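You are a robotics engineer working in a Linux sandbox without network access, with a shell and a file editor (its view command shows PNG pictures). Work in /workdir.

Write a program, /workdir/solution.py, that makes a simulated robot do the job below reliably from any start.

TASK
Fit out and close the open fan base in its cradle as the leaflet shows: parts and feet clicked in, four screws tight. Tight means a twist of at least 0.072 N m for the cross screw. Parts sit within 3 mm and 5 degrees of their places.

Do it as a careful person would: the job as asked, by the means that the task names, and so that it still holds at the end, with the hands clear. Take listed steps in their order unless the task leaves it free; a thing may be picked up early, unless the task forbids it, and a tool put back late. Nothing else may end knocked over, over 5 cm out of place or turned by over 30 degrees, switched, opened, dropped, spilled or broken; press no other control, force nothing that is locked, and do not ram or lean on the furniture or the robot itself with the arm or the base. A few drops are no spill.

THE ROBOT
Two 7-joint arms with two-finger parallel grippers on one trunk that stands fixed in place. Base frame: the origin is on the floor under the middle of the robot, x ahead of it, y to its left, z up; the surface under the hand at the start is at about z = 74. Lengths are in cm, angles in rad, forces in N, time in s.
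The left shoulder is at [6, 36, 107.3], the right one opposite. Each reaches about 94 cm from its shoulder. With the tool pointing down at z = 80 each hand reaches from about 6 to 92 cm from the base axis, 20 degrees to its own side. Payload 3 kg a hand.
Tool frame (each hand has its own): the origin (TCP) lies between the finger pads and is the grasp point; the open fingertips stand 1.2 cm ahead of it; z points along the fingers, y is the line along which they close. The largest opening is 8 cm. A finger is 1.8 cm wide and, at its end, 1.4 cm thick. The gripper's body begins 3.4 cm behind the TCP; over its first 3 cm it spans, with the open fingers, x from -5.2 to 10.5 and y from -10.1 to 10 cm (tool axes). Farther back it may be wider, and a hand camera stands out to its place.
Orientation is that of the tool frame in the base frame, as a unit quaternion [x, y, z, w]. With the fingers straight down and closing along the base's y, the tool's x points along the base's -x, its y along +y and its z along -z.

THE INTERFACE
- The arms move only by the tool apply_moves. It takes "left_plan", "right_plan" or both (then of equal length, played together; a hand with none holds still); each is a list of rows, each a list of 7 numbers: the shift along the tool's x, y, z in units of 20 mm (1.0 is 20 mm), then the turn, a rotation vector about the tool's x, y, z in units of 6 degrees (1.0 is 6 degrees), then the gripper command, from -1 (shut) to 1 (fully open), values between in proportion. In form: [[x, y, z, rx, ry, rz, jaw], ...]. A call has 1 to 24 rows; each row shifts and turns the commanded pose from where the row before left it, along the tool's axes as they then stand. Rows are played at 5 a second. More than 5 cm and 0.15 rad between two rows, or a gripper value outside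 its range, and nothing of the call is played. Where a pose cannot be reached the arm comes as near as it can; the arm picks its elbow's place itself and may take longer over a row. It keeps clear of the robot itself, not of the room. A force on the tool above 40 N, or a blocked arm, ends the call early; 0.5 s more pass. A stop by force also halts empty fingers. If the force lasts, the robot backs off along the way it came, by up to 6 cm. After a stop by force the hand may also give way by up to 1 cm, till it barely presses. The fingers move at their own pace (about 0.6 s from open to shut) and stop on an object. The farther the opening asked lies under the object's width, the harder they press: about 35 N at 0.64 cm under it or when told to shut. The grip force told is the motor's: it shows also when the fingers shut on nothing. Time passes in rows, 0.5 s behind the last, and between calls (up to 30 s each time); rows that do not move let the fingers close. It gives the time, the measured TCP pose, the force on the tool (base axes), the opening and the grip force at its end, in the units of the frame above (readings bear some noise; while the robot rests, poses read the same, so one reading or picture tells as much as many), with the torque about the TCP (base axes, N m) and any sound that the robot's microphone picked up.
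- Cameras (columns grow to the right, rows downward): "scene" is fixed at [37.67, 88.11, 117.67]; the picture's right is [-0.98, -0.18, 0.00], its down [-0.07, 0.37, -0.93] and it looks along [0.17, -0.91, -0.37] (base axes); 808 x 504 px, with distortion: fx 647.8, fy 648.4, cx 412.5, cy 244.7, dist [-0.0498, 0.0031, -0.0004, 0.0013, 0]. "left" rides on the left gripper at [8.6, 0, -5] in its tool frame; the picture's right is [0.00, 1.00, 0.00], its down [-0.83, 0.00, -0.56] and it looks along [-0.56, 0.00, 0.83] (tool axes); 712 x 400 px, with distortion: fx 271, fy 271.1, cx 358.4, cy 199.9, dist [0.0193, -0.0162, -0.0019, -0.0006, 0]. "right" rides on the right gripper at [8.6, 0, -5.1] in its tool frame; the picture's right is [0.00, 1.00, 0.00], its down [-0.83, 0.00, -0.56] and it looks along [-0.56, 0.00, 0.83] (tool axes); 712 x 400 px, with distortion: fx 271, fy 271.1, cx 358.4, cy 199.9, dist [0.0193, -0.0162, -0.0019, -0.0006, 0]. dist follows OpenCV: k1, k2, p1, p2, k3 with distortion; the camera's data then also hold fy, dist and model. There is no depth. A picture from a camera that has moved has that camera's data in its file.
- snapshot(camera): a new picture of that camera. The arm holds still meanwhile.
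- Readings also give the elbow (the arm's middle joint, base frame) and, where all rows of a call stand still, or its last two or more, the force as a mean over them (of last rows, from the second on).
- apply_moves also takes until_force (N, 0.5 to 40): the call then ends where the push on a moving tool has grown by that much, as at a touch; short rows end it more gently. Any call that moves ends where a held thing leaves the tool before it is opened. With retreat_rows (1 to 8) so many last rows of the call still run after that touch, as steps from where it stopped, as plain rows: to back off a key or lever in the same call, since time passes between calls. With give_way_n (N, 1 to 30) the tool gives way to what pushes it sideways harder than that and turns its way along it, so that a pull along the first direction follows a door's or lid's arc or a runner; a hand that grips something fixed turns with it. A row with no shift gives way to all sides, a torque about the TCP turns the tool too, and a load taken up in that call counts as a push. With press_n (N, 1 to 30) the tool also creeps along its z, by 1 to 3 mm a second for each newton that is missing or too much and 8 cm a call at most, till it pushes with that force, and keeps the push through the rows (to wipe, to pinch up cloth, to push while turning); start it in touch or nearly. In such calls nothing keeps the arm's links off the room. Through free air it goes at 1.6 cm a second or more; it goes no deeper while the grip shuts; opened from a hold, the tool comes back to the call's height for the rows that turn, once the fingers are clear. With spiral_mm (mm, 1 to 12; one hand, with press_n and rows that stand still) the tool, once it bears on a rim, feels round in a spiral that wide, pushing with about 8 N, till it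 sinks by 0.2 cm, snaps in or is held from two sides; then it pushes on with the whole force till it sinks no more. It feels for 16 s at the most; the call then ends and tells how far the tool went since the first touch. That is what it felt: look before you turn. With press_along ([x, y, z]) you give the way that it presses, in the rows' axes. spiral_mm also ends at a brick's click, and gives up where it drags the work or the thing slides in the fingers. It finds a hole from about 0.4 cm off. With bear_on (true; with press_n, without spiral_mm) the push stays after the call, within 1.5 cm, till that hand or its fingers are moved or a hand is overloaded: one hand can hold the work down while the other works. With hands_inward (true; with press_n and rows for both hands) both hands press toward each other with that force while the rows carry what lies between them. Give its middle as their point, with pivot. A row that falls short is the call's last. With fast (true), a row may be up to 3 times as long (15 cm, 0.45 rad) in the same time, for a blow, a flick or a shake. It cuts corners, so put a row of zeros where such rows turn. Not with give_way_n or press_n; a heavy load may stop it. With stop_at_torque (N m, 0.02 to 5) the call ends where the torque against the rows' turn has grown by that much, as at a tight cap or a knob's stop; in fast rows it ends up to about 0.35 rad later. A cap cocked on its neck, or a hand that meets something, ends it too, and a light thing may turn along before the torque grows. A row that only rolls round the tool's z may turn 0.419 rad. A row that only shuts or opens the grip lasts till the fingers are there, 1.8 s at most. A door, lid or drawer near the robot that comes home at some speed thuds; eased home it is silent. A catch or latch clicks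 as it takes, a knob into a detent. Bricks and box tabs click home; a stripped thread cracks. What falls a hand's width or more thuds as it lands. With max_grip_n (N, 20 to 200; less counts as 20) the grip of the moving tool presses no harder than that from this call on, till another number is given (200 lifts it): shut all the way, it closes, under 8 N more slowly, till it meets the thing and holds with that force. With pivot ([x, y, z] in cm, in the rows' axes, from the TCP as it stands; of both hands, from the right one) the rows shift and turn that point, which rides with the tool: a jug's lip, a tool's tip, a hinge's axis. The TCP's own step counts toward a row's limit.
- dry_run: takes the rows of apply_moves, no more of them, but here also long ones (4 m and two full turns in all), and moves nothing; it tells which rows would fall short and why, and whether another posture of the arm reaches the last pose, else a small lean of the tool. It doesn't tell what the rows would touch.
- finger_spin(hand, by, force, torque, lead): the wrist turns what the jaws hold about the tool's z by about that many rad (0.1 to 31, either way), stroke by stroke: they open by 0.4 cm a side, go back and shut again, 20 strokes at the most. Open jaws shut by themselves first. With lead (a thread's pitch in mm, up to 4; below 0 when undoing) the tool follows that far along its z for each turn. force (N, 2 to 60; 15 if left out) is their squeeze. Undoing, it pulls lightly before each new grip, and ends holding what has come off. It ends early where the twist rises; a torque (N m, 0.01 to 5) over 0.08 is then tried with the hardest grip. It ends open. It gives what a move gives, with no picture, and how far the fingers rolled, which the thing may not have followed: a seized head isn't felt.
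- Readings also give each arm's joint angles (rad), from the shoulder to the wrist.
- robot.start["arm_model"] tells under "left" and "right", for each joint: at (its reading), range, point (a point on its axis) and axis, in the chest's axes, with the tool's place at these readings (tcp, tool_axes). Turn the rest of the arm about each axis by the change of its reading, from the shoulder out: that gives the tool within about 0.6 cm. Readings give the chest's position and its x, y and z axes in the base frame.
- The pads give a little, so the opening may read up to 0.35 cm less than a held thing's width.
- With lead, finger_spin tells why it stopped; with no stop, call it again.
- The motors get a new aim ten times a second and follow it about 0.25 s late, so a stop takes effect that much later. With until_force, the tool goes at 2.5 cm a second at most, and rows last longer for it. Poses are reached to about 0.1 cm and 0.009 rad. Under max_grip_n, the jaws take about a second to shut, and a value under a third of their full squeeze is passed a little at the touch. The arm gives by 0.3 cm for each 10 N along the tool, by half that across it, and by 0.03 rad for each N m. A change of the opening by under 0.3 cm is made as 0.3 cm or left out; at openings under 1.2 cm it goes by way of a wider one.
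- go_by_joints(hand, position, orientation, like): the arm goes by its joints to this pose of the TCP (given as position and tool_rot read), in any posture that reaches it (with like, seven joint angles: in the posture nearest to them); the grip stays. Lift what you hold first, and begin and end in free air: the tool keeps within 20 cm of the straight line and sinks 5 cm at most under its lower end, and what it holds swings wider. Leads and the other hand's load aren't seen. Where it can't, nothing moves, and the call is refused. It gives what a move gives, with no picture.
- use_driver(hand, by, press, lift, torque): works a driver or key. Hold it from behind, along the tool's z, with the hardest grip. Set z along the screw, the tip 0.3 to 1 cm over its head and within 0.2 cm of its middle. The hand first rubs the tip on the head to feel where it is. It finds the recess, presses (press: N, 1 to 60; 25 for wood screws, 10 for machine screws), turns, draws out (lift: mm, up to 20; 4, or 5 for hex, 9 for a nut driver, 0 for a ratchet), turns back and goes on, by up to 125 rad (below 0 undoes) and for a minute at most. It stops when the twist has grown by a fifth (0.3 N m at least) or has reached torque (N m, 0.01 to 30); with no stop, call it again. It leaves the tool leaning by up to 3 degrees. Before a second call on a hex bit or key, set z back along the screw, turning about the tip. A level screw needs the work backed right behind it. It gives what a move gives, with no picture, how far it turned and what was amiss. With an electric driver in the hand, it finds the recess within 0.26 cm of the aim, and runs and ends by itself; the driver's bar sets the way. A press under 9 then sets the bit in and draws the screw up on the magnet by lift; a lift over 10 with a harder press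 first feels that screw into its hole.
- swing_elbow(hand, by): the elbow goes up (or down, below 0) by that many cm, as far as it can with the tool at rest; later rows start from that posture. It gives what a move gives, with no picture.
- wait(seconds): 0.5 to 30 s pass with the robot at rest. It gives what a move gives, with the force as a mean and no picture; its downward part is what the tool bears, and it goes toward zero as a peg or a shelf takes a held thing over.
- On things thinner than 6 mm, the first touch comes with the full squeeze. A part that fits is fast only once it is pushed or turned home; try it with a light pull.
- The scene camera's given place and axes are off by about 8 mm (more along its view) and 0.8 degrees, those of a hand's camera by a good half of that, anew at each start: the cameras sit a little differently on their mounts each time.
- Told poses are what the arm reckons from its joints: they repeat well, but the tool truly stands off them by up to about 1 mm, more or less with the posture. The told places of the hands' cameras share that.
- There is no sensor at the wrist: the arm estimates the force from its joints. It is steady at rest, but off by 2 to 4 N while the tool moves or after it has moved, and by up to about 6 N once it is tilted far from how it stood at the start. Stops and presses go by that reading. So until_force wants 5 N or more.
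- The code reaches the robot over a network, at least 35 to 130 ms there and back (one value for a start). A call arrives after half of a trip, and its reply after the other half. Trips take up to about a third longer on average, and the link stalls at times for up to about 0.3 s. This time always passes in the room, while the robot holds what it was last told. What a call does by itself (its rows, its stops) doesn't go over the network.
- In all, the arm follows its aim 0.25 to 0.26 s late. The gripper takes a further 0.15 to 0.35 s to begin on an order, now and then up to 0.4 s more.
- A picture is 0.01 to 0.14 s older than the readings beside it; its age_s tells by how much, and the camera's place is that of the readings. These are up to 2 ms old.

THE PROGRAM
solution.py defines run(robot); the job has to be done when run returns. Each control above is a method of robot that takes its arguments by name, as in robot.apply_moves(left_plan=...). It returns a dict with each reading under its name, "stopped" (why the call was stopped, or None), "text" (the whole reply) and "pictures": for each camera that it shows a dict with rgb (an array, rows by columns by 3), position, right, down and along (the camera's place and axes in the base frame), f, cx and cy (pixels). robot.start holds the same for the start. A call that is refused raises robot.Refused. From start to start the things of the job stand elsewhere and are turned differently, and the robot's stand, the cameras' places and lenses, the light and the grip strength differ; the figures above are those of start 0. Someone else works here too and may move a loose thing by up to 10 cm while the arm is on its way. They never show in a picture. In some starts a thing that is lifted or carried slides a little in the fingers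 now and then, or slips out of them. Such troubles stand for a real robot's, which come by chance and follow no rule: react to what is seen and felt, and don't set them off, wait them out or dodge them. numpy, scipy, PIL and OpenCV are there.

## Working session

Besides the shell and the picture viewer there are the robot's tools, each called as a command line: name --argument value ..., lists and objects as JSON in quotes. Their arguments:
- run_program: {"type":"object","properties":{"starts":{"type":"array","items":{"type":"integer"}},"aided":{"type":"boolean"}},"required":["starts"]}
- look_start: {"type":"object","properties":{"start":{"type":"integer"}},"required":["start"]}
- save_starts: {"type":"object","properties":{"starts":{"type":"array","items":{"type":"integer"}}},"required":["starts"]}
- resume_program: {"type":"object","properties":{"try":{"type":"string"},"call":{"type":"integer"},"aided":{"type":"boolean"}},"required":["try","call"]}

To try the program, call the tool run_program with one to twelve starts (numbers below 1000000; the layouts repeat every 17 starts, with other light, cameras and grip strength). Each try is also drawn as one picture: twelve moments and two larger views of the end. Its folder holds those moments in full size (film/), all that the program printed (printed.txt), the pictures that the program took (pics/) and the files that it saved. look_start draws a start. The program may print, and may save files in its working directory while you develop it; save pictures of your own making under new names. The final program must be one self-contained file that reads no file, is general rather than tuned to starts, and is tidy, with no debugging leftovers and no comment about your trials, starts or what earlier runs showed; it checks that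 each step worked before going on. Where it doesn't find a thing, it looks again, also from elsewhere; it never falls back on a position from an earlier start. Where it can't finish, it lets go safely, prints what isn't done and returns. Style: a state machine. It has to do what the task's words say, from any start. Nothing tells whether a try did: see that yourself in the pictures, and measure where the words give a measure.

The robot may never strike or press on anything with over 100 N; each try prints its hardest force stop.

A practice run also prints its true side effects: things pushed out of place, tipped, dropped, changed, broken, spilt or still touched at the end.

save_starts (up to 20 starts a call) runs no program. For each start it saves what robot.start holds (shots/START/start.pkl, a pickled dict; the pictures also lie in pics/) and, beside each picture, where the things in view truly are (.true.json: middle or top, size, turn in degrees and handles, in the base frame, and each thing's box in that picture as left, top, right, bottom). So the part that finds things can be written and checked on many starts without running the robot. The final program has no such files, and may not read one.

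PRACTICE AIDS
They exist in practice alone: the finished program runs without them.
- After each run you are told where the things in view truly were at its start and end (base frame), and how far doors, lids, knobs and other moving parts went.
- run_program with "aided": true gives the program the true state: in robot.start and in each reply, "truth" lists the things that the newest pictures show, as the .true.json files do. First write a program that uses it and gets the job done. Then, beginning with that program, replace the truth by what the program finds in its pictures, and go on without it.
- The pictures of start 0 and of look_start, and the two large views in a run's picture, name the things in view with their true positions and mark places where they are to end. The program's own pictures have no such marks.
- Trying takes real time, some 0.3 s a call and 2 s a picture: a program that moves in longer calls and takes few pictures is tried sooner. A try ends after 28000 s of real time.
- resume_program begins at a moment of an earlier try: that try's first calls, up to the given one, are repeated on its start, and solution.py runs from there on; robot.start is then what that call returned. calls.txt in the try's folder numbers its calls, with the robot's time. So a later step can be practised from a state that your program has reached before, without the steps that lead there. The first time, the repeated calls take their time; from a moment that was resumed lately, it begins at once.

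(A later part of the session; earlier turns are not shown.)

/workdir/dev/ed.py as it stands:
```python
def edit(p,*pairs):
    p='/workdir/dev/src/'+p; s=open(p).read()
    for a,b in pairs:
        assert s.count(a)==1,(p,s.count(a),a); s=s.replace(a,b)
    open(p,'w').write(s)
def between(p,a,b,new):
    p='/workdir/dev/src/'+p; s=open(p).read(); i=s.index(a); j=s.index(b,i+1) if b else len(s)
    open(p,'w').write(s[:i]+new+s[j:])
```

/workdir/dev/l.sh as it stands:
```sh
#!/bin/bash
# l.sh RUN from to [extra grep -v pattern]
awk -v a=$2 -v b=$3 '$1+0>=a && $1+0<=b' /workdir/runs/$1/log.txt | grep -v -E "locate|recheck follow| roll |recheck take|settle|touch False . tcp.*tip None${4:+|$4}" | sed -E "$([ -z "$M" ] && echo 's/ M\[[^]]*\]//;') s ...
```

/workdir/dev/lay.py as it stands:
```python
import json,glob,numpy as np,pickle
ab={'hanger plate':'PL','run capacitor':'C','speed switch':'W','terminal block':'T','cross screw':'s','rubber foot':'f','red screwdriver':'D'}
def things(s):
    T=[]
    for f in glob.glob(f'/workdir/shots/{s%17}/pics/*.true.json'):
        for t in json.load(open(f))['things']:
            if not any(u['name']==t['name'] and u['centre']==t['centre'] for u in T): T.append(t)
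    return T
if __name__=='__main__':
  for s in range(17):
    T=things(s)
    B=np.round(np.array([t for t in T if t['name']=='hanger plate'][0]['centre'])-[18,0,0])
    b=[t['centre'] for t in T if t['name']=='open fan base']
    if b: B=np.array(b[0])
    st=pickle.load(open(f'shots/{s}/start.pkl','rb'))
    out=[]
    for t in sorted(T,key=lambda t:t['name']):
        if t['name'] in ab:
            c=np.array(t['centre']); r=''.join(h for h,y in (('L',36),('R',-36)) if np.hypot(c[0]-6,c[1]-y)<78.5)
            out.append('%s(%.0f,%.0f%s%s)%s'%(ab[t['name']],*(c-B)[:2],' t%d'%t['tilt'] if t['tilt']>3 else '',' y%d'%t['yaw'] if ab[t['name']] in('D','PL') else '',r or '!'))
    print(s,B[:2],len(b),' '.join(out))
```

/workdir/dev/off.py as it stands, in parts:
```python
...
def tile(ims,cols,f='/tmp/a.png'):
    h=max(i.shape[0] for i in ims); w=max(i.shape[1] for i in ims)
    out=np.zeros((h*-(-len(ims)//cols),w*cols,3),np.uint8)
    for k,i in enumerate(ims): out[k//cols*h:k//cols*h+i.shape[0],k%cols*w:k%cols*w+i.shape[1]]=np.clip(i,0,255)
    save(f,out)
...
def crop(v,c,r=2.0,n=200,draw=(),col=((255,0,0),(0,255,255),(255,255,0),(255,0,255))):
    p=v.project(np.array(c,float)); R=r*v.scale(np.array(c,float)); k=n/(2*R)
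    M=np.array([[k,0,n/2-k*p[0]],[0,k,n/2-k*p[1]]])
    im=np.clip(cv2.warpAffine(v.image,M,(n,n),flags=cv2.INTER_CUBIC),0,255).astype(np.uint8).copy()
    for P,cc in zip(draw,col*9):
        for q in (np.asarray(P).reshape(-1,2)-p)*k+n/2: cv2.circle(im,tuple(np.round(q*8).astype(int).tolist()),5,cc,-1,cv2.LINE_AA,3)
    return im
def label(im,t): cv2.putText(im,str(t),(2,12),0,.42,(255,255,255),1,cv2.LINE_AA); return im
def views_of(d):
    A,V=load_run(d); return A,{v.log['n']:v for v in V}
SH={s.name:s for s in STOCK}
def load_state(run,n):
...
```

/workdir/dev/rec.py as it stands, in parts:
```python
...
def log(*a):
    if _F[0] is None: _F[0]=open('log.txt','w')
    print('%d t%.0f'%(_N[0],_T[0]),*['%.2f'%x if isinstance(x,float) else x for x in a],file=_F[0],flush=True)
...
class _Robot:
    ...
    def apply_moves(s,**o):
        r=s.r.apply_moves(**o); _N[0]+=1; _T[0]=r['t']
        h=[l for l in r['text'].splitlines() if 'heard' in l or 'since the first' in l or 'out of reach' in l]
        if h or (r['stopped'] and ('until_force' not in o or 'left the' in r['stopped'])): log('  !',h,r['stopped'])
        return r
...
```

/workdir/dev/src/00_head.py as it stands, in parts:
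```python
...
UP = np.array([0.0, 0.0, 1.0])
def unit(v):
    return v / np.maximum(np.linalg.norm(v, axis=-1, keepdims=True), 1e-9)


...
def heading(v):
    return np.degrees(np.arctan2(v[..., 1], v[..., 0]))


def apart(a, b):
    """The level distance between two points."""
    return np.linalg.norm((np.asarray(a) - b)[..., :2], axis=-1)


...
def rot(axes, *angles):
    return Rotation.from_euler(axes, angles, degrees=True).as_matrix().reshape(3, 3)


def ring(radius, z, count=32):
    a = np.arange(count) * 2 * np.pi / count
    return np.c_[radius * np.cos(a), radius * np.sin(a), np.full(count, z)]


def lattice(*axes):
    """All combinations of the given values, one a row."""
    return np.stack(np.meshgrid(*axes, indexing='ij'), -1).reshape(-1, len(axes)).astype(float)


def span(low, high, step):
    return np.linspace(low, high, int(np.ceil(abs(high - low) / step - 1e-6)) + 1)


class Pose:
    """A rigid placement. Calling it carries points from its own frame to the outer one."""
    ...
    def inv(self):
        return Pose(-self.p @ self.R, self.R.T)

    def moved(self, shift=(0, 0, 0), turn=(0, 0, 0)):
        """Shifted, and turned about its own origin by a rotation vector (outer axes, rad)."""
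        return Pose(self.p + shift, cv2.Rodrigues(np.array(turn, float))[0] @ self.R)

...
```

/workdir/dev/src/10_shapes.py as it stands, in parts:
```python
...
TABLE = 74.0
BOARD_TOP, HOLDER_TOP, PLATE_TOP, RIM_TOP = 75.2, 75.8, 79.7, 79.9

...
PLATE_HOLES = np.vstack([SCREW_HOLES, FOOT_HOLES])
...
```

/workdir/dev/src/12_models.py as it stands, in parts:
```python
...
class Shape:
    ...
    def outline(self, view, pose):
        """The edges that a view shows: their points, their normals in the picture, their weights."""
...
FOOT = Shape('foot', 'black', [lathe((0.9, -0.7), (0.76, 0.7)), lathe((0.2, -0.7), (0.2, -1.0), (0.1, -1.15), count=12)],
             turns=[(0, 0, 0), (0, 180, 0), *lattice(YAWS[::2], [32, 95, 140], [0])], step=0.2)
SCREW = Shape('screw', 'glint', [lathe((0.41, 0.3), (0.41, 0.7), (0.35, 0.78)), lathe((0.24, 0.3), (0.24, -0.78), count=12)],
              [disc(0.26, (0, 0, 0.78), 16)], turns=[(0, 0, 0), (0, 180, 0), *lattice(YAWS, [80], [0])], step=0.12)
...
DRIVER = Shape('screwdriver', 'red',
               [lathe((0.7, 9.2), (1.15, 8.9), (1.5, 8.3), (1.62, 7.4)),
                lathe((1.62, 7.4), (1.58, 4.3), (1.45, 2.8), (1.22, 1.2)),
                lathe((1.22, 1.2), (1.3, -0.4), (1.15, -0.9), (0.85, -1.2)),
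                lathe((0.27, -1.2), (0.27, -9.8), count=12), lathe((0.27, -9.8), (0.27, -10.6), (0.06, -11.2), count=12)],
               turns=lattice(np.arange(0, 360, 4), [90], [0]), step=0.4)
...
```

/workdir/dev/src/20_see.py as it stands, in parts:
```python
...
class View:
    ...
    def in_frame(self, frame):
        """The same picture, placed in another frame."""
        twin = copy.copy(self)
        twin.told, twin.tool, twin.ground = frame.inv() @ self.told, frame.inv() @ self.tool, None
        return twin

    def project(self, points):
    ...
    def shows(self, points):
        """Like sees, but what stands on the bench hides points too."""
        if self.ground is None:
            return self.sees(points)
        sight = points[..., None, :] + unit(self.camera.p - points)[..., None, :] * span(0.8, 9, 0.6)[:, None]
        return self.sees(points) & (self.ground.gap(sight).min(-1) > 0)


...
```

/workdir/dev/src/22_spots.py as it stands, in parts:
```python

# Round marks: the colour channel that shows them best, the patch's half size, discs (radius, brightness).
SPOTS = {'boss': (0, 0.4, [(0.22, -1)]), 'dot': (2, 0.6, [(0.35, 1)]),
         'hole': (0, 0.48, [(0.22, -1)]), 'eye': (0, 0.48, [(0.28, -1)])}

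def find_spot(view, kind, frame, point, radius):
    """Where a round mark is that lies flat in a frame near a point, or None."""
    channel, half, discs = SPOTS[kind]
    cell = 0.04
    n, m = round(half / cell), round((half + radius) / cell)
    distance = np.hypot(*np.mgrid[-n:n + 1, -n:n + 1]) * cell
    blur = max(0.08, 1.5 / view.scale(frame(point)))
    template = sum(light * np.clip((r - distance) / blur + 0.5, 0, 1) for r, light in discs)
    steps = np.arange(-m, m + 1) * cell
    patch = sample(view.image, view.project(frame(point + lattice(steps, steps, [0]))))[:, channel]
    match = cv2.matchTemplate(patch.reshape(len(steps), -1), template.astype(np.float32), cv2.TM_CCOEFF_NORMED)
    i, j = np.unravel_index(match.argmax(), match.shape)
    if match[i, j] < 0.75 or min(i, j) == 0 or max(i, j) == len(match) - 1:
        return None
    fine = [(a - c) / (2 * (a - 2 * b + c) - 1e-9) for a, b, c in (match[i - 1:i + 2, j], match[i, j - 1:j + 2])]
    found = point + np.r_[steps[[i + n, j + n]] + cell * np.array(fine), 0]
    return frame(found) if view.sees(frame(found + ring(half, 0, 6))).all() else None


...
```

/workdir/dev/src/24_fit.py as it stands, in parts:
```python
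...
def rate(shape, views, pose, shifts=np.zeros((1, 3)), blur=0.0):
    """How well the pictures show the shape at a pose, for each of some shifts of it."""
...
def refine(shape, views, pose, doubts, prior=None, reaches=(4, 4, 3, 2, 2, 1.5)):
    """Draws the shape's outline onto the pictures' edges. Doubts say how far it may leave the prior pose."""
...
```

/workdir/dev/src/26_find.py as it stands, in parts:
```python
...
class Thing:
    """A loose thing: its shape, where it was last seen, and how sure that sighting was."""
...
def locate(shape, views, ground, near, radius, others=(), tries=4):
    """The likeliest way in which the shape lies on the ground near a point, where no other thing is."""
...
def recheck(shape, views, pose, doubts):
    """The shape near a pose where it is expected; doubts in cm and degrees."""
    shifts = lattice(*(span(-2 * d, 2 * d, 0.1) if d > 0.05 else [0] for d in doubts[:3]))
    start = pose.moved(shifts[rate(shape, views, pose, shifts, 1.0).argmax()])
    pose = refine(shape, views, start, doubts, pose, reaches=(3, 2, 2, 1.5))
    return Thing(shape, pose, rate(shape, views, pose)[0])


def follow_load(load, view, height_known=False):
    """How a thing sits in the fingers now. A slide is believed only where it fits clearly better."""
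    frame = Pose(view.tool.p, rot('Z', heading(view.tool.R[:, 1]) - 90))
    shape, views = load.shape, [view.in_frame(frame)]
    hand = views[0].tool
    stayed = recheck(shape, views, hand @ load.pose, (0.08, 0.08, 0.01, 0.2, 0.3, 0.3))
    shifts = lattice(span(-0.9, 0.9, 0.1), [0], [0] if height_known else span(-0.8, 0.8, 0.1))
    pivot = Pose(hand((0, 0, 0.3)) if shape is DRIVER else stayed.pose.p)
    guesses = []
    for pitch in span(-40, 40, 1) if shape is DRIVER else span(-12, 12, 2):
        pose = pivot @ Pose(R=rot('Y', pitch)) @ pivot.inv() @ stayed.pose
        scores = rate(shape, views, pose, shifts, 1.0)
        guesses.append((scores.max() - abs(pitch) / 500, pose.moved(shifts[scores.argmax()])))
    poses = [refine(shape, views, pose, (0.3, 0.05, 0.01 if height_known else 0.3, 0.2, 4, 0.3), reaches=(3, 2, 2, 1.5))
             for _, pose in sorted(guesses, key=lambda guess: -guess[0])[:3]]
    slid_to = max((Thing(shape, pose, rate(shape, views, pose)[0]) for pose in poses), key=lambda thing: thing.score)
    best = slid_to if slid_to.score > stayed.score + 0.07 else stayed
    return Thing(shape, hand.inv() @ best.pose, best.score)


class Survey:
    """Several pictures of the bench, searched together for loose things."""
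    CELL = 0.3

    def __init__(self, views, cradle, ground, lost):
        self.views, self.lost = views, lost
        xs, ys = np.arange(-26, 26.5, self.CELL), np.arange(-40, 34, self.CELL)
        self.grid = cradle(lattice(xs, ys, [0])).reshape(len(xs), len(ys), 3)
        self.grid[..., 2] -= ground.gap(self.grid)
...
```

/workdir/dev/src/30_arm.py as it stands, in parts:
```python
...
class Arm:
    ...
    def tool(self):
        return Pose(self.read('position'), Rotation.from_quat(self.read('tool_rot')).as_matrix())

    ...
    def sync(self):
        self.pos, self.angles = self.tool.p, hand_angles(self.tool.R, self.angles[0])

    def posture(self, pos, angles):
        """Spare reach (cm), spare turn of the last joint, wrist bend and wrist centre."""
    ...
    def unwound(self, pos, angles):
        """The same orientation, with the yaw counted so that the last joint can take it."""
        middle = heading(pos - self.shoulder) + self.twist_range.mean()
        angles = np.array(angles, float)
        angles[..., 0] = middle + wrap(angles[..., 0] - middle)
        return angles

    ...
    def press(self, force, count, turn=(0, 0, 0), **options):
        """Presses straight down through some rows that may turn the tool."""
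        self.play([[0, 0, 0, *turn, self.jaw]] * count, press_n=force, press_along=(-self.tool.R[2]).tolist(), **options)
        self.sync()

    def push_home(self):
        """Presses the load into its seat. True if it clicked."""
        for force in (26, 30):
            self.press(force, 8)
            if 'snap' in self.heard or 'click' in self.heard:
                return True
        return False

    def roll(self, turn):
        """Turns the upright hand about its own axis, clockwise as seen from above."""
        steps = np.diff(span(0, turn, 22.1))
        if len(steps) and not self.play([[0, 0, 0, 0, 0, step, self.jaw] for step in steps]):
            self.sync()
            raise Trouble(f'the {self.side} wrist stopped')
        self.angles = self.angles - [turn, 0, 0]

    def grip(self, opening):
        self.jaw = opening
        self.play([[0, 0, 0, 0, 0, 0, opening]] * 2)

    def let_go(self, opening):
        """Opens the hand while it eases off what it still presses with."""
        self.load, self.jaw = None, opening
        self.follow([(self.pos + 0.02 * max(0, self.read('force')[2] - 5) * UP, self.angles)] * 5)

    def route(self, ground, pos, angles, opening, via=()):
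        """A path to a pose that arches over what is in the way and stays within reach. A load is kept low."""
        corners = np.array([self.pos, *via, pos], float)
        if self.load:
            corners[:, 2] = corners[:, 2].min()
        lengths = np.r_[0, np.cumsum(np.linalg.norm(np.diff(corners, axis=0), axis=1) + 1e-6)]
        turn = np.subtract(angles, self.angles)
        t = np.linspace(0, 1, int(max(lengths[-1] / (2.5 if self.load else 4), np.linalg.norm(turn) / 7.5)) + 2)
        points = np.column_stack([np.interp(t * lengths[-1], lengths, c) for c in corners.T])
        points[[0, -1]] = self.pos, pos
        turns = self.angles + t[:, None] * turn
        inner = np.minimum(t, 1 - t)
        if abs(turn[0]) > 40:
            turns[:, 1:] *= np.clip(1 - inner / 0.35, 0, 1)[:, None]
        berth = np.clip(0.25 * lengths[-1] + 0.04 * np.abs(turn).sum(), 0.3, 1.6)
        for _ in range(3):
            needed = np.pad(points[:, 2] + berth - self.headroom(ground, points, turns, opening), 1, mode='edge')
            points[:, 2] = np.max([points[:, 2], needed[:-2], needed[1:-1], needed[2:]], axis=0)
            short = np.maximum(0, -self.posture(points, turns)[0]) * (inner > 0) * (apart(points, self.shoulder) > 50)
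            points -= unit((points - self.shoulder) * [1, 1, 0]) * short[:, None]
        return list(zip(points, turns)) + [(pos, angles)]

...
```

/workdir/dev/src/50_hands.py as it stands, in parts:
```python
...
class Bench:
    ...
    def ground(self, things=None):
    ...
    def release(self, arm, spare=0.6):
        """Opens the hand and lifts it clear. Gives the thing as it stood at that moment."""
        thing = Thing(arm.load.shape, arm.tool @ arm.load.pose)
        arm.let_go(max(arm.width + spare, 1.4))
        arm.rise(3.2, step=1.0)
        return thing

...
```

View /tmp/a.png

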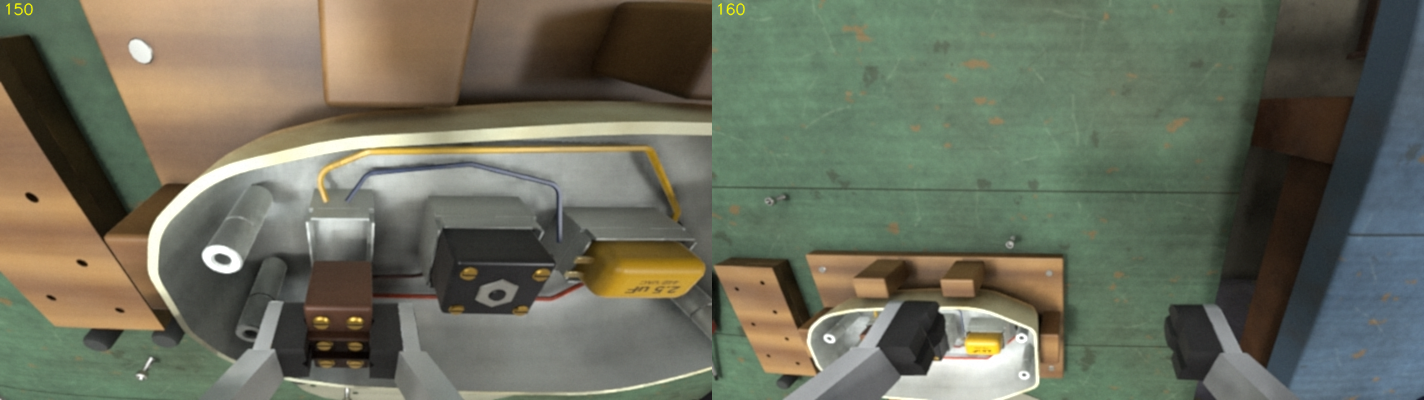

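```bash
cd /workdir/dev; cat t5.py | head -20; grep -E " load | spot " ../runs/026_start13/log.txt | awk '$1>280' | sed -E 's/  */ /g; s/t[0-9]+//' | cut -c1-130 | head -44; cat > t20.py <<'EOF'
from off import *
A,V=views_of('026_start13'); ns=sorted(V)
ims=[]
for n in map(int,sys.argv[1:]):
    v=V[n]; l=V[ns[ns.index(n)+1]].log['load'] or v.log['load']; P=v.tool@Pose(l[1],l[2])
    pts,_,_=SCREW.outline(v,P)
    ims.append(label(crop(v,P(SCREW.tip),1.5,300,[v.project(pts)]),n))
tile(ims,4)
EOF
python t20.py $(grep " load " ../runs/026_start13/log.txt | awk '$1>280{print $1}' | sed -n '1p;2p;3p;4p;11p;13p;15p;20p')
```

```text
from off import *
def mk(k,p):
    if k=='capac': return Shape(k,[box(p[0],p[1],p[2],round_by=p[3])]+[box(p[4],.7,.06,(x,-2.25,p[6])) for x in(-p[5],p[5])])
    if k=='switch': return Shape(k,[box(p[0],p[1],p[2],round_by=p[3]),lathe((p[7],p[2]/2),(p[7],p[8]),count=6)@rot('Z',p[11]).T],[lathe((p[6],p[2]/2),(p[6],p[9]),at=c,count=12) for c in lattice([-p[4],p[4]],[-p[5],p[5]],[0])]+[lathe((p[10],p[8]),(p[10],p[8]+.01),count=12)])
    if k=='termi': return Shape(k,[box(p[0],p[1],p[2],round_by=p[3])]+[box(.1,2,.3,(x,0,p[2]/2+.15)) for x in(-.6,.6)],[lathe((p[6],p[2]/2),(p[6],p[7]),at=c,count=12) for c in lattice([-p[4],0,p[4]],[-p[5],p[5]],[0])])
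    if k=='foot': return Shape(k,[lathe((p[0],-p[2]/2),(p[1],p[2]/2)),lathe((p[3],-p[2]/2),(p[3],-p[2]/2-p[4]+.15),(p[5],-p[2]/2-p[4]),count=12)],step=.2)
    if k=='cross': return Shape(k,[lathe((p[0],p[1]),(p[0],p[2]),(p[3],p[4])),lathe((p[5],p[1]),(p[5],p[6]),count=12)],[lathe((p[7],p[4]),(p[7],p[4]+.005),count=16)],step=.12)
P0={'capac':[2,3.8,1.8,.35,.35,.4,.4],'switch':[3,3.4,1.9,.1,1.05,1.25,.3,.78,1.1,1.05,.3,30],'termi':[3.6,2,1.6,.08,1.2,.5,.27,.9],'foot':[.9,.8,1.35,.2,.55,.12],'cross':[.43,.42,.72,.37,.8,.22,-.8,.27]}
YAW={'capac':90,'switch':90,'termi':90,'foot':0,'cross':0}
def cases(k,S):
    out=[]
    for s in S:
        A,V=load_cal(s)
        for t in things(s):
            if k in t['name'] and t['tilt']<3:
                W=[v for v in V if v.tag!='tour' and np.allclose(v.tag[1],t['centre'])]
                if not W: continue
                for v in W: v.ground=Ground(v.arm.cradle)
                q=Pose(t['centre'],rot('Z',t['yaw']+YAW[k]))
                if k=='capac': q=q@Pose((0,.35,0))
293  load 0.41 [-0.41 0. 1.48] z[ 3. -0.] -> [-0.51 0.02 1.47] z[ 3. -0.] 
293  spot 293 eye None
372  load 0.70 [-0.09 0. 1.32] z[0. 0.] -> [-0.17 0.05 1.32] z[-0. -0.] 
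372  spot 372 eye [0.01 0.01 0. ]
450  load 0.64 [-0.05 -0. 1.45] z[0. 0.] -> [-0.13 0.01 1.45] z[-0. -0.] 
450  spot 450 eye [-0.05 0.02 0. ]
461  load 0.67 [-0.13 0.01 1.44] z[-0. -0.] -> [-0.14 0.01 1.44] z[-0. -0.] 
461  spot 461 eye [-0.07 0.03 0. ]
469  load 0.67 [-0.14 0.01 1.44] z[-0. -0.] -> [-0.14 0.01 1.44] z[-0. -0.1] 
469  spot 469 eye [-0.05 0.03 0. ]
477  load 0.67 [-0.14 0.01 1.44] z[-0. -0.1] -> [-0.14 0.01 1.44] z[-0. -0.1] 
477  spot 477 eye [-0.08 0.04 0. ]
483  load 0.67 [-0.14 0.01 1.44] z[-0. -0.1] -> [-0.14 0.01 1.44] z[-0. -0.1] 
483  spot 483 eye [-0.08 0.04 0. ]
491  load 0.70 [-0.14 0.01 1.44] z[-0. -0.1] -> [-0.14 0.01 1.44] z[-0. -0.1] 
491  spot 491 eye [-0.03 0.01 0. ]
497  load 0.69 [-0.14 0.01 1.44] z[-0. -0.1] -> [-0.14 0.01 1.44] z[-0. -0.1] 
497  spot 497 eye [-0.05 0.03 0. ]
505  load 0.70 [-0.14 0.01 1.44] z[-0. -0.1] -> [-0.14 0.01 1.44] z[-0. -0.1] 
505  spot 505 eye [-0.05 0.02 0. ]
583  load 0.30 [-0.01 0. 1.46] z[0. 0.] -> [-0.12 0.04 1.46] z[-0. 0.] 
583  spot 583 eye [0.03 0. 0. ]
594  load 0.30 [-0.12 0.04 1.43] z[-0. 0.] -> [-0.09 0.05 1.43] z[-0. 0.] 
594  spot 594 eye [0.01 0. 0. ]
599  load 0.25 [-0.09 0.05 1.43] z[-0. 0.] -> [-0.09 0.05 1.43] z[-0. 0.] 
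599  spot 599 eye [0.02 0. 0. ]
605  load 0.50 [-0.09 0.05 1.43] z[-0. 0.] -> [-0.15 0.13 1.43] z[6.3 0. ] 
605  spot 605 eye [0.03 0. 0. ]
613  load 0.32 [-0.15 0.13 1.43] z[6.3 0. ] -> [-1.08 0.04 1.33] z[15.3 0. ] SLID
613  spot 613 eye None
618  load 0.34 [-1.08 0.04 1.33] z[15.3 0. ] -> [-1.05 0.03 1.33] z[15.3 0. ] 
618  spot 618 eye None
626  load 0.28 [-1.05 0.03 1.33] z[15.3 0. ] -> [-1.05 0.01 1.34] z[15.3 0. ] 
626  spot 626 eye None
634  load 0.31 [-1.05 0.01 1.34] z[15.3 0. ] -> [-1.04 0.01 1.34] z[15.3 0. ] 
634  spot 634 eye [-0.05 0. 0. ]
642  load 0.42 [-1.04 0.01 1.34] z[15.3 0. ] -> [-0.36 0.03 1.52] z[7.8 0. ] SLID
642  spot 642 eye [-0.06 0. 0. ]
648  load 0.27 [-0.36 0.03 1.52] z[7.8 0. ] -> [-1.2 -0. 1.41] z[12.7 -0. ] SLID
648  spot 648 eye None
```

View /tmp/a.png

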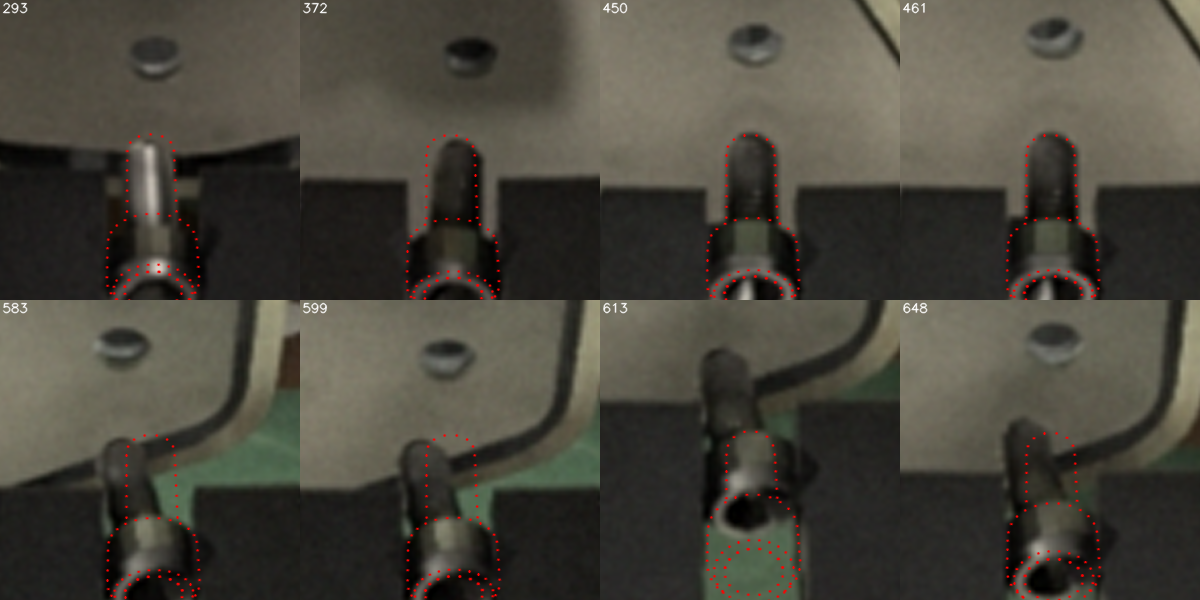

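```bash
cd /workdir/dev; cat > ../solution.py <<'EOF'
import numpy as np
def run(robot):
    def mv(tag,rows,**k):
        r=robot.apply_moves(left_plan=rows,**k)
        print(tag,'t%.1f'%r['t'],np.round(r['left_position'],2),np.round(r['left_force'],1),r['left_width'],r['stopped'],[l for l in r['text'].splitlines() if not l.startswith(('left_','right_','chest','t:'))][:2])
    Z=[0,0,0,0,0,0,-1]
    mv('press26',[Z]*8,press_n=26)
    r=robot.wait(seconds=0.5); print('wait',np.round(r['left_position'],2),np.round(r['left_force'],1))
    mv('press26',[Z]*8,press_n=26)
    mv('press3',[Z]*4,press_n=3)
    mv('press3',[Z]*4,press_n=3)
    mv('still',[Z]*3)
    O=[0,0,0,0,0,0,2.5/4-1]
    mv('open',[O]*3)
    mv('rise3',[[0,0,-.5,0,0,0,O[6]]]*3)
EOF
```

```text
(no output)
```

resume_program --try "026_start14" --call 155

```text
start 14: the program ran to its end; ended at 270 s after 8 calls; force stops 0; side effects: none; picture: runs/027_start14/film.png
truly, at the start (base frame, cm): hanger plate middle [77.2, 1.0, 74.6], turned -88.0 degrees; run capacitor middle [43.2, 4.0, 74.9], turned -126.0 degrees; speed switch middle [71.0, 22.3, 75.0], turned 174.0 degrees; terminal block middle [63.5, 28.0, 74.9], turned -179.0 degrees; cross screw middle [48.4, 9.5, 74.8], turned -80.0 degrees; cross screw middle [75.1, -21.6, 74.8], turned 124.0 degrees; cross screw middle [79.2, -5.1, 74.9], turned 79.0 degrees; cross screw middle [44.0, -14.3, 74.8], turned -24.0 degrees; rubber foot middle [73.8, -8.6, 75.1], turned 57.0 degrees; rubber foot middle [68.9, -17.0, 75.0], turned -72.0 degrees; rubber foot middle [69.7, -22.1, 75.0], turned 49.0 degrees; solder tube middle [61.0, 42.4, 87.2], turned -90.0 degrees; red screwdriver middle [62.7, -31.6, 75.5],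 turned -20.0 degrees; sleeve bush middle [58.5, -41.5, 74.7], turned -90.0 degrees; felt ring middle [52.5, -41.5, 74.7], turned -90.0 degrees; shaft spacer middle [64.5, -41.5, 74.6], turned -90.0 degrees
truly, at the end (base frame, cm): hanger plate middle [77.2, 1.0, 74.6], turned -88.0 degrees; run capacitor middle [59.0, 6.4, 77.9], turned -90.0 degrees; speed switch middle [59.1, 0.7, 78.1], turned 90.0 degrees; terminal block middle [59.1, -4.9, 78.0], turned 90.0 degrees; cross screw middle [48.4, 9.5, 74.8], turned -80.0 degrees; cross screw middle [75.1, -21.6, 74.8], turned 124.0 degrees; cross screw middle [79.2, -5.1, 74.9], turned 79.0 degrees; cross screw middle [44.0, -14.3, 74.8], turned -24.0 degrees; rubber foot middle [73.8, -8.6, 75.1], turned 57.0 degrees; rubber foot middle [68.9, -17.0, 75.0], turned -72.0 degrees; rubber foot middle [69.7, -22.1, 75.0], turned 49.0 degrees; open fan base middle [59.0, 1.1, 77.5], turned -90.0 degrees; red screwdriver middle [62.7, -31.6, 75.5], turned -20.0 degrees; fan base leaflet middle [94.7, 2.7, 87.3], turned -91.0 degrees; studded end shield middle [55.0, -52.0, 78.1], turned -84.0 degrees; felt ring middle [52.5, -41.5, 74.7], turned -90.0 degrees
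press26 t259.9 [59.16 -4.88 79.01] [-4.   2.7 25.6] 1.91 None ["left joints allow a turn about the tool's z of: [4.887, -1.92]", 'heard: snap']
wait [59.16 -4.89 79.01] [-3.8  2.5 25.7]
press26 t263.1 [59.17 -4.91 79.01] [-4.1  2.9 25.7] 1.91 None ["left joints allow a turn about the tool's z of: [4.887, -1.92]"]
press3 t264.5 [59.05 -4.8  79.  ] [ 1.1 -2.9  3.5] 1.91 None ["left joints allow a turn about the tool's z of: [4.887, -1.92]"]
press3 t265.9 [59.06 -4.78 79.  ] [ 0.4 -1.6  3.5] 1.91 None ["left joints allow a turn about the tool's z of: [4.887, -1.92]"]
still t267.1 [59.06 -4.78 79.  ] [ 0.6 -1.7  3.7] 1.91 None ["left joints allow a turn about the tool's z of: [4.887, -1.92]"]
open t268.7 [59.05 -4.79 78.91] [ 1.7 -1.6  1.2] 2.51 None ["left joints allow a turn about the tool's z of: [4.887, -1.92]"]
rise3 t269.9 [59.01 -4.75 81.92] [ 1.5  0.7 -2.1] 2.51 None ["left joints allow a turn about the tool's z of: [4.887, -1.92]"]
```

```bash
cd /workdir/dev
python - <<'EOF'
import sys; sys.path.insert(0,'/workdir/dev'); from ed import *
between('30_arm.py','    def let_go(','    def route(','')
between('30_arm.py','    def push_home(','    def roll(','''    def push_home(self):
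        """Presses the load into its seat and eases off again. True if it clicked."""
        for force in (26, 30):
            self.press(force, 8)
            clicked = 'snap' in self.heard or 'click' in self.heard
            if clicked:
                break
        self.press(3, 4)
        return clicked

''')
edit('50_hands.py',("        arm.let_go(max(arm.width + spare, 1.4))\n","        arm.load = None\n        arm.grip(max(arm.width + spare, 1.4))\n"))
edit('10_shapes.py',("75.2, 75.8, 79.7, 79.9","75.2, 75.8, 79.75, 79.9"))
edit('12_models.py',("(0.24, -0.78)","(0.24, -0.8)"))
edit('22_spots.py',('''# Round marks: the colour channel that shows them best, the patch's half size, discs (radius, brightness).
SPOTS = {'boss': (0, 0.4, [(0.22, -1)]), 'dot': (2, 0.6, [(0.35, 1)]),
         'hole': (0, 0.48, [(0.22, -1)]), 'eye': (0, 0.48, [(0.28, -1)])}''',
'''# Round marks: the colour channel that shows them best, the patch's half size, the mark's radius,
# whether it is light or dark, and how far under the surface it shows.
SPOTS = {'boss': (0, 0.4, 0.22, -1, 0), 'dot': (2, 0.6, 0.35, 1, 0),
         'hole': (0, 0.48, 0.22, -1, 0), 'eye': (0, 0.48, 0.26, -1, 0.08)}'''),
("channel, half, discs = SPOTS[kind]","channel, half, size, light, depth = SPOTS[kind]"),
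("template = sum(light * np.clip((r - distance) / blur + 0.5, 0, 1) for r, light in discs)","template = light * np.clip((size - distance) / blur + 0.5, 0, 1)"),
("lattice(steps, steps, [0])","lattice(steps, steps, [-depth])"))
between('26_find.py','def follow_load(','class Survey:','''def follow_load(load, view, height_known=False):
    """How a thing sits in the fingers now. A slide is believed only where it fits clearly better."""
    frame = Pose(view.tool.p, rot('Z', heading(view.tool.R[:, 1]) - 90))
    shape, views = load.shape, [view.in_frame(frame)]
    hand = views[0].tool
    pitches, rolls = {DRIVER: (span(-40, 40, 1), [0]), SCREW: (span(-12, 12, 4), span(-16, 16, 4)),
                      FOOT: (span(-12, 12, 4), span(-5, 5, 5))}.get(shape, (span(-12, 12, 2), [0]))
    wobble = 0.2 + max(rolls) / 8
    stayed = recheck(shape, views, hand @ load.pose, (0.08, 0.08, 0.01, wobble, 0.3, 0.3))
    shifts = lattice(span(-0.9, 0.9, 0.1), [0], [0] if height_known else span(-0.8, 0.8, 0.1))
    pads = Pose(hand((0, 0, 0.3 if shape is DRIVER else 0.8)))
    guesses = []
    for turn in lattice(pitches, rolls):
        pose = pads @ Pose(R=rot('YX', *turn)) @ pads.inv() @ stayed.pose
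        scores = rate(shape, views, pose, shifts, 1.0)
        guesses.append((scores.max() - np.abs(turn).sum() / 500, pose.moved(shifts[scores.argmax()])))
    poses = [refine(shape, views, pose, (0.3, 0.05, 0.01 if height_known else 0.3, wobble, 4, 0.3), reaches=(3, 2, 2, 1.5))
             for _, pose in sorted(guesses, key=lambda guess: -guess[0])[:3]]
    slid_to = max((Thing(shape, pose, rate(shape, views, pose)[0]) for pose in poses), key=lambda thing: thing.score)
    best = slid_to if slid_to.score > max(stayed.score + 0.07, 0.38) else stayed
    return Thing(shape, hand.inv() @ best.pose, best.score)


''')
EOF
cat > t20.py <<'EOF'
from off import *
A,V=views_of(sys.argv[1]); ns=sorted(V)
ims=[]; prev=None
for n in ns:
    v=V[n]; l=v.log['load']
    if not l or l[0] not in('screw','foot') or 'sight' not in v.tag: prev=None; continue
    sh=SH[l[0]]
    load=prev or Thing(sh,Pose(l[1]+[0,0,-.07],l[2])); r=follow_load(load,v,True); prev=r; P=v.tool@r.pose
    pts,_,_=sh.outline(v,P); B=Pose(*v.log['base']); H=B(PLATE_HOLES+PLATE_TOP*UP); h=H[apart(H,P.p).argmin()]; s=find_spot(v,'eye',Pose(),h,.45)
    print(n,'%.2f'%r.score,r.pose(sh.tip),np.degrees(r.pose.R[:2,2]).round(1),s)
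    ims.append(label(crop(v,P(sh.tip),1.5,200,[v.project(pts)]+([] if s is None else [v.project(s+ring(.28,0,12))])),n))
tile(ims[:3]+ims[9::2][:9],6)
EOF
python t20.py 026_start13
```

```text
189 0.61 [0.56 0.01 2.29] [-9. -0.] None
200 0.64 [ 0.54 -0.02  2.29] [-9.   0.9] None
225 0.70 [-0.12 -0.01  2.16] [0.  0.5] None
236 0.71 [-0.14 -0.    2.16] [0.  0.3] None
293 0.50 [-0.49 -0.2   2.2 ] [3.5 7.2] None
372 0.77 [-0.1   0.06  2.05] [ 0.  -2.1] [57.01 -8.   79.75]
450 0.65 [-0.06  0.02  2.18] [ 0. -1.] [56.85 11.35 79.75]
461 0.67 [-0.06  0.03  2.18] [ 0.  -1.2] [56.88 11.36 79.75]
469 0.67 [-0.06  0.02  2.18] [ 0.  -1.1] None
477 0.67 [-0.06  0.02  2.18] [ 0.  -0.9] [56.88 11.39 79.75]
483 0.67 [-0.06  0.02  2.18] [ 0. -1.] [56.87 11.41 79.75]
491 0.70 [-0.06  0.01  2.18] [ 0.1 -0.8] [56.93 11.39 79.75]
497 0.69 [-0.06  0.01  2.18] [ 0.1 -0.8] [56.91 11.41 79.75]
505 0.69 [-0.06  0.01  2.18] [ 0.1 -0.7] [56.94 11.39 79.75]
583 0.60 [-0.06 -0.32  2.14] [ 1.6 15.5] [62.02 11.24 79.75]
594 0.60 [-0.06 -0.29  2.15] [ 1.6 14.4] [61.89 11.3  79.75]
599 0.62 [-0.06 -0.28  2.15] [ 1.6 13.8] [61.99 11.23 79.75]
605 0.60 [-0.06 -0.28  2.15] [ 1.6 13.2] [62.   11.23 79.75]
613 0.51 [-0.06 -0.26  2.16] [ 1.6 12.8] None
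618 0.41 [-0.06 -0.26  2.16] [ 1.7 11.7] None
626 0.44 [-0.06 -0.25  2.16] [ 1.7 11.5] None
634 0.50 [-0.08 -0.26  2.15] [ 1.7 11.6] [61.95 11.24 79.75]
642 0.48 [-0.09 -0.26  2.15] [ 1.7 11.6] [61.94 11.24 79.75]
648 0.39 [-0.07 -0.26  2.16] [ 1.8 11.1] None
```

View /tmp/a.png

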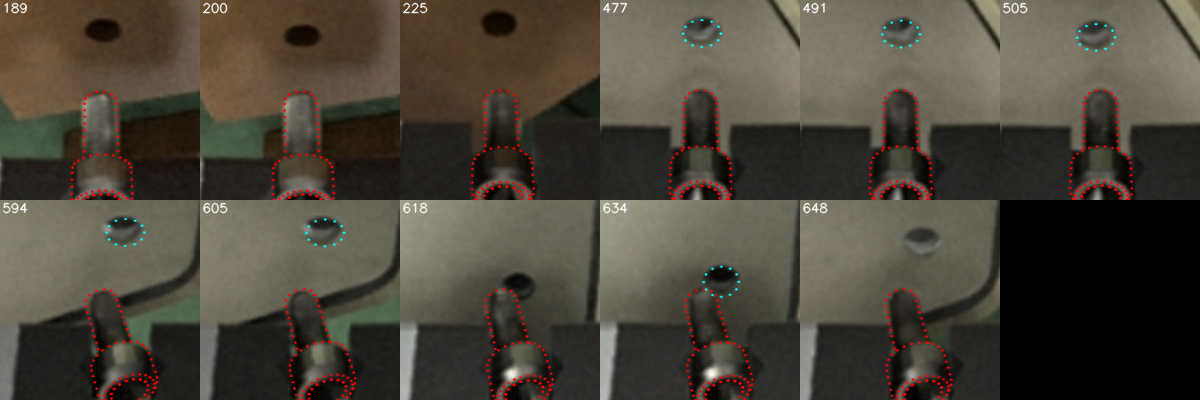

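```bash
cd /workdir/dev; ./l.sh 026_start13 183 275 "inspect|found|plan" | cut -c1-140; ./l.sh 026_start13 668 800 | cut -c1-230; grep -E "^(68|69)[0-9] .*locate" ../runs/026_start13/log.txt; grep -E "^[0-9]+ .* ! .*reach" ../runs/026_start13/log.txt | cut -c1-300
```

```text
184 took screw 0.77 [0.49 0. 1.37] z[-9. 0.]
186 touch True r tcp [66.68 -16.8 78.2] tip [66.61 -17.07 75.99] F[0. -0.5 1.1] w0.77
189 load 0.63 [0.52 -0. 1.56] z[-9. 0.] -> [0.33 0. 1.58] z[-9. 0.] 
189 spot 189 hole [-0.02 0.06 0.]
194 touch True r tcp [65.43 -17.96 78.23] tip [65.41 -18.04 75.83] F[0.9 0.7 1.1] w0.77
194 offer [65.51 -18.08 75.8] sunk -0.03
197 touch True r tcp [66.58 -17.14 78.2] tip [66.56 -17.2 75.8] F[-0.1 -0.2 3.1] w0.77
200 load 0.64 [0.33 0. 1.59] z[-9. 0.] -> [0.3 -0. 1.59] z[-9. 0.] 
200 spot 200 hole [0.01 0.09 0.]
203 touch True r tcp [65.57 -17.97 77.52] tip [65.56 -18.02 75.12] F[1.8 -0.9 1.8] w0.77
203 offer [65.54 -18.05 75.8] sunk 0.68
205 STATE fit_plate cpu 32
205 STATE make_room cpu 32
220 took screw 0.79 [-0.03 0. 1.26] z[0. 0.]
222 touch True r tcp [62.52 -17.21 78.01] tip [62.55 -17.18 75.97] F[1.3 0.5 1.8] w0.79
225 load 0.67 [-0.03 -0. 1.43] z[0. 0.] -> [-0.2 -0. 1.43] z[-0. 0.] 
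225 spot 225 hole [-0.01 -0.02 0.]
230 touch True r tcp [61.46 -18.37 77.98] tip [61.61 -18.24 75.77] F[0.3 0.2 1.2] w0.79
230 offer [61.52 -18.18 75.8] sunk 0.03
233 touch True r tcp [62.73 -18.25 78.01] tip [62.86 -18.1 75.8] F[1.1 0. 1.1] w0.79
236 load 0.71 [-0.2 -0. 1.43] z[-0. 0.] -> [-0.23 0.01 1.43] z[0. 0.] 
236 spot 236 hole [0.02 0.02 0.]
241 touch True r tcp [61.41 -18.31 77.29] tip [61.57 -18.13 75.08] F[2.5 0.8 1.1] w0.79
241 offer [61.54 -18.14 75.8] sunk 0.72
243 STATE fit_plate cpu 35
253 base [251, 253] 4 [59.05 0.96] 0.3
262 took plate 3.17 [0.06 0.45 1.38] z[3. -0.]
264 load 0.84 [0.06 0.45 1.38] z[3. -0.] -> [0.04 0.48 1.43] z[2.8 -0.2] 
267 touch True r tcp [58.98 1.47 81.23] tip [59.1 0.99 79.7] F[-0.6 0.1 -1.1] w3.17
267 offer [59.05 0.96 79.9] sunk 0.20
273 recheck fit_plate [271, 273] plate 0.85 d [-0.04 0.05 -0.07] [59.06 1.04 79.73] r[0.2 0. 0.4]
273 STATE set_screw cpu 38
668 TROUBLE a screw has left its hole ['r tcp [61.98 11.21 81.33] tip None F[-0.3 -0.6 -0.8] w0.00']
670 STATE search cpu 58
684 found screw 1 [(0.56, [51.8, -10.2, 76.0]), (0.35, [63.4, 8.6, 80.1]), (0.28, [59.7, 3.2, 80.1]), (0.22, [52.0, 13.7, 76.0])]
684 STATE set_screw cpu 61
690 inspect screw False [51.82 -10.24 75.98] r[0.5 0.2 -0.1] tilt 0
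690 TROUBLE the screw is not where it was ['l tcp [52.36 -2.29 82.39] tip None F[0.1 2.9 -1.1] w7.99']
691 STATE search cpu 63
703 found screw 1 [(0.52, [65.8, -11.4, 76.0]), (0.46, [51.2, -39.5, 76.6]), (0.44, [52.1, 13.9, 75.6]), (0.32, [52.0, -11.5, 76.0])]
717 inspect screw False [65.83 -11.37 75.99] r[-0.3 -0.1 -0.2] tilt 0
723 inspect screw False [51.22 -39.51 76.57] r[-86.5 -0. 79.7] tilt 80
729 inspect screw False [52.07 13.89 75.57] r[-24.2 0. 79.4] tilt 79
741 inspect screw False [52.02 -11.48 75.99] r[0.5 -0.2 179.8] tilt 180
741 TROUBLE not found: screw ['r tcp [58. -5.78 82.42] tip None F[-0.3 0.2 0.9] w7.99']
742 STATE search cpu 77
782 found screw 1 [(0.32, [85.8, -21.3, 74.4]), (0.29, [66.1, -0.6, 75.6]), (0.28, [85.6, -8.6, 75.5]), (0.25, [85.5, 5.1, 75.3])]
791 inspect screw False [85.82 -21.3 74.37] r[-13.3 0. 79.8] tilt 80
797 inspect screw False [66.12 -0.57 75.57] r[-106.3 0. 80.] tilt 80
690 t1051   locate [686, 688, 690] 0.20
690 t1051   locate [686, 688, 690] 0.24
864 t1361   ! ['right hand out of reach, approached as far as the arm can: row 6 (row 6: the arm would meet the other arm; short by 0.7 cm and 0.017 rad)'] None
```

```bash
cd /workdir/dev; cat > t21.py <<'EOF'
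from off import *
A,V=views_of('026_start13'); ns=sorted(V)
for n in ns:
    if 845<n<872: r=V[n].log['reply']; print(n,V[n].log['side'],V[n].tag[:2],np.array(r['left_position']).round(),np.array(r['left_elbow']).round(),np.array(r['right_position']).round(),np.array(r['right_elbow']).round())
J=load_state('026_start13',670); G=J.ground([])
W=[V[n] for n in ns if 670<n<=684]
for v in W: v.ground=G
t=locate(SCREW,W,G,np.array([63.3,8.5,80.1]),.8,tries=8); print(t.score,t.pose.p,t.pose.tilt)
tile([label(crop(v,t.pose.p,1.6,200,[v.project(SCREW.outline(v,t.pose)[0])] if k else []),'%.2f'%rate(SCREW,[v],t.pose)[0]) for k in(0,1) for v in W],6)
EOF
python t21.py
```

```text
847 right ['tour', 'search'] [ 38.  50. 108.] [ 19.   8. 118.] [ 45. -18.  94.] [  4.  -8. 123.]
849 right ['tour', 'search'] [ 38.  50. 108.] [ 19.   8. 118.] [56. -7. 91.] [ 11. -10. 126.]
851 right ['tour', 'search'] [ 38.  50. 108.] [ 19.   8. 118.] [ 66. -22.  94.] [ 22. -14. 125.]
853 right ['tour', 'search'] [ 38.  50. 108.] [ 19.   8. 118.] [ 60. -11.  89.] [ 16. -12. 128.]
855 right ['tour', 'search'] [ 38.  50. 108.] [ 19.   8. 118.] [ 70. -12.  89.] [ 23. -17. 128.]
857 right ['tour', 'search'] [ 38.  50. 108.] [ 19.   8. 118.] [59. -5. 85.] [ 16. -13. 128.]
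859 right ['look_closely', 'inspect'] [ 38.  50. 108.] [ 19.   8. 118.] [61. 11. 82.] [ 23. -11. 120.]
861 right ['look_closely', 'inspect'] [ 38.  50. 108.] [ 19.   8. 118.] [61. 19. 80.] [ 25. -10. 112.]
863 right ['look_closely', 'inspect'] [ 38.  50. 108.] [ 19.   8. 118.] [70.  7. 82.] [ 28. -13. 114.]
867 right ['look_closely', 'search'] [ 38.  50. 108.] [ 19.   8. 118.] [49. -6. 89.] [ 12. -18. 134.]
869 right ['look_closely', 'search'] [ 38.  50. 108.] [ 19.   8. 118.] [62. -7. 86.] [ 20. -14. 127.]
871 right ['look_closely', 'search'] [ 38.  50. 108.] [ 19.   8. 118.] [ 44. -17.  86.] [ 12. -24. 137.]
0.3444953962213063 [63.35  8.61 80.12] 79.55186426757062
```

View /tmp/a.png

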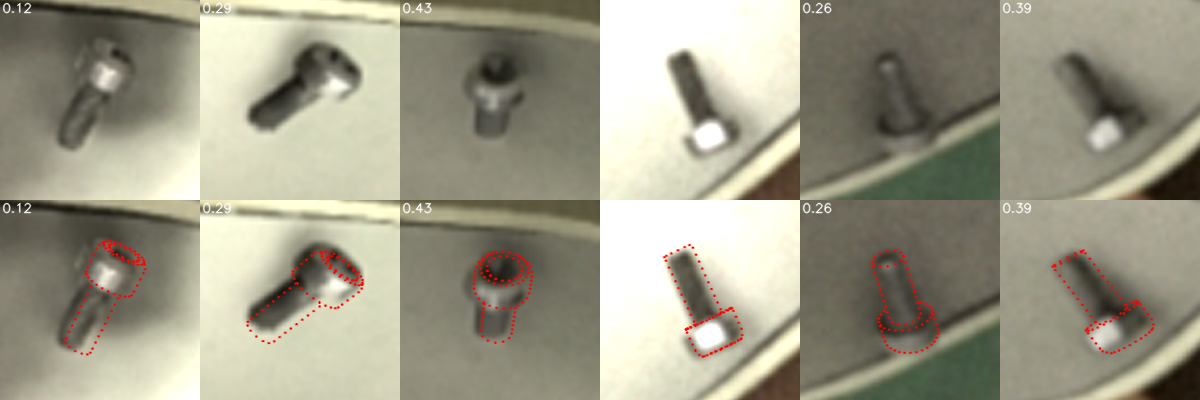

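```bash
cd /workdir/dev; cat > t21.py <<'EOF'
from off import *
A,V=views_of('026_start13'); ns=sorted(V)
out=[]
for n in ns[:150:3]:
    l=V[n].log; r=l['reply']; h=l['side']; a=A[h]; a.reply=r; a.sync(); an=a.unwound(a.pos,a.angles); re,sp,be,w=a.posture(a.pos,an)
    u=unit(w-a.shoulder); e=np.array(r[h+'_elbow'])-a.shoulder; e-=u*(e@u); side=unit(np.cross(UP,u)); q=np.degrees(r[h+'_joint angles'][6])*a.sign
    out.append('%d%s:%d/%d'%(n,h[0],np.degrees(np.arctan2(e@side,e@np.cross(u,side))),min(q-a.twist_range[0],a.twist_range[1]-q)-sp))
print(' '.join(out))
J=load_state('026_start13',670); G=J.ground([])
print([ (a.cradle.p,a.cradle.yaw) for a in J.arms])
W=[V[n] for n in ns if 670<n<=684]
for v in W: v.ground=G
for X in W[:3],W[3:]:
    t=locate(SCREW,X,G,np.array([63.3,8.5,80.1]),.8,tries=8); print(X[0].arm.side,t.score,t.pose.p,t.pose.tilt)
EOF
python t21.py
```

```text
1l:-1/1 7r:-4/-4 13r:-13/17 21l:5/-4 27l:14/18 33l:5/16 39l:22/29 45l:28/21 51l:13/21 57l:43/15 63l:35/17 69l:18/-6 90l:6/-5 96l:10/-5 108l:12/-5 122l:22/22 128l:8/-12 150l:33/20 171r:-43/22 177r:-40/-15 207r:-53/27 213r:-40/-15 245r:-49/32 251r:-45/38 264r:-49/32 275r:-45/46 281r:-29/-32 354r:-27/-25 360r:-26/-29 431r:-24/-20 437r:-23/-23 469r:-28/-17 491r:-26/-16 514r:-28/-18 569r:-29/-22 594r:-32/-16 613r:-33/-14 634r:-35/-12 657r:-26/-14 676r:-51/22 684l:18/-16 690l:23/-21 697l:22/-20 703l:40/13 709l:58/24 717r:39/21 723r:30/34 729r:40/17 735r:19/24 741r:36/30
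[(array([59.  ,  1.02,  0.  ]), np.float64(0.040754524316175156)), (array([58.95,  1.14,  0.  ]), np.float64(0.2235394633144845))]
right 0.4089453346355522 [63.33  8.76 80.13] 79.09557539317484
left 0.4118257864292458 [63.34  8.57 80.12] 80.01127580997475
```

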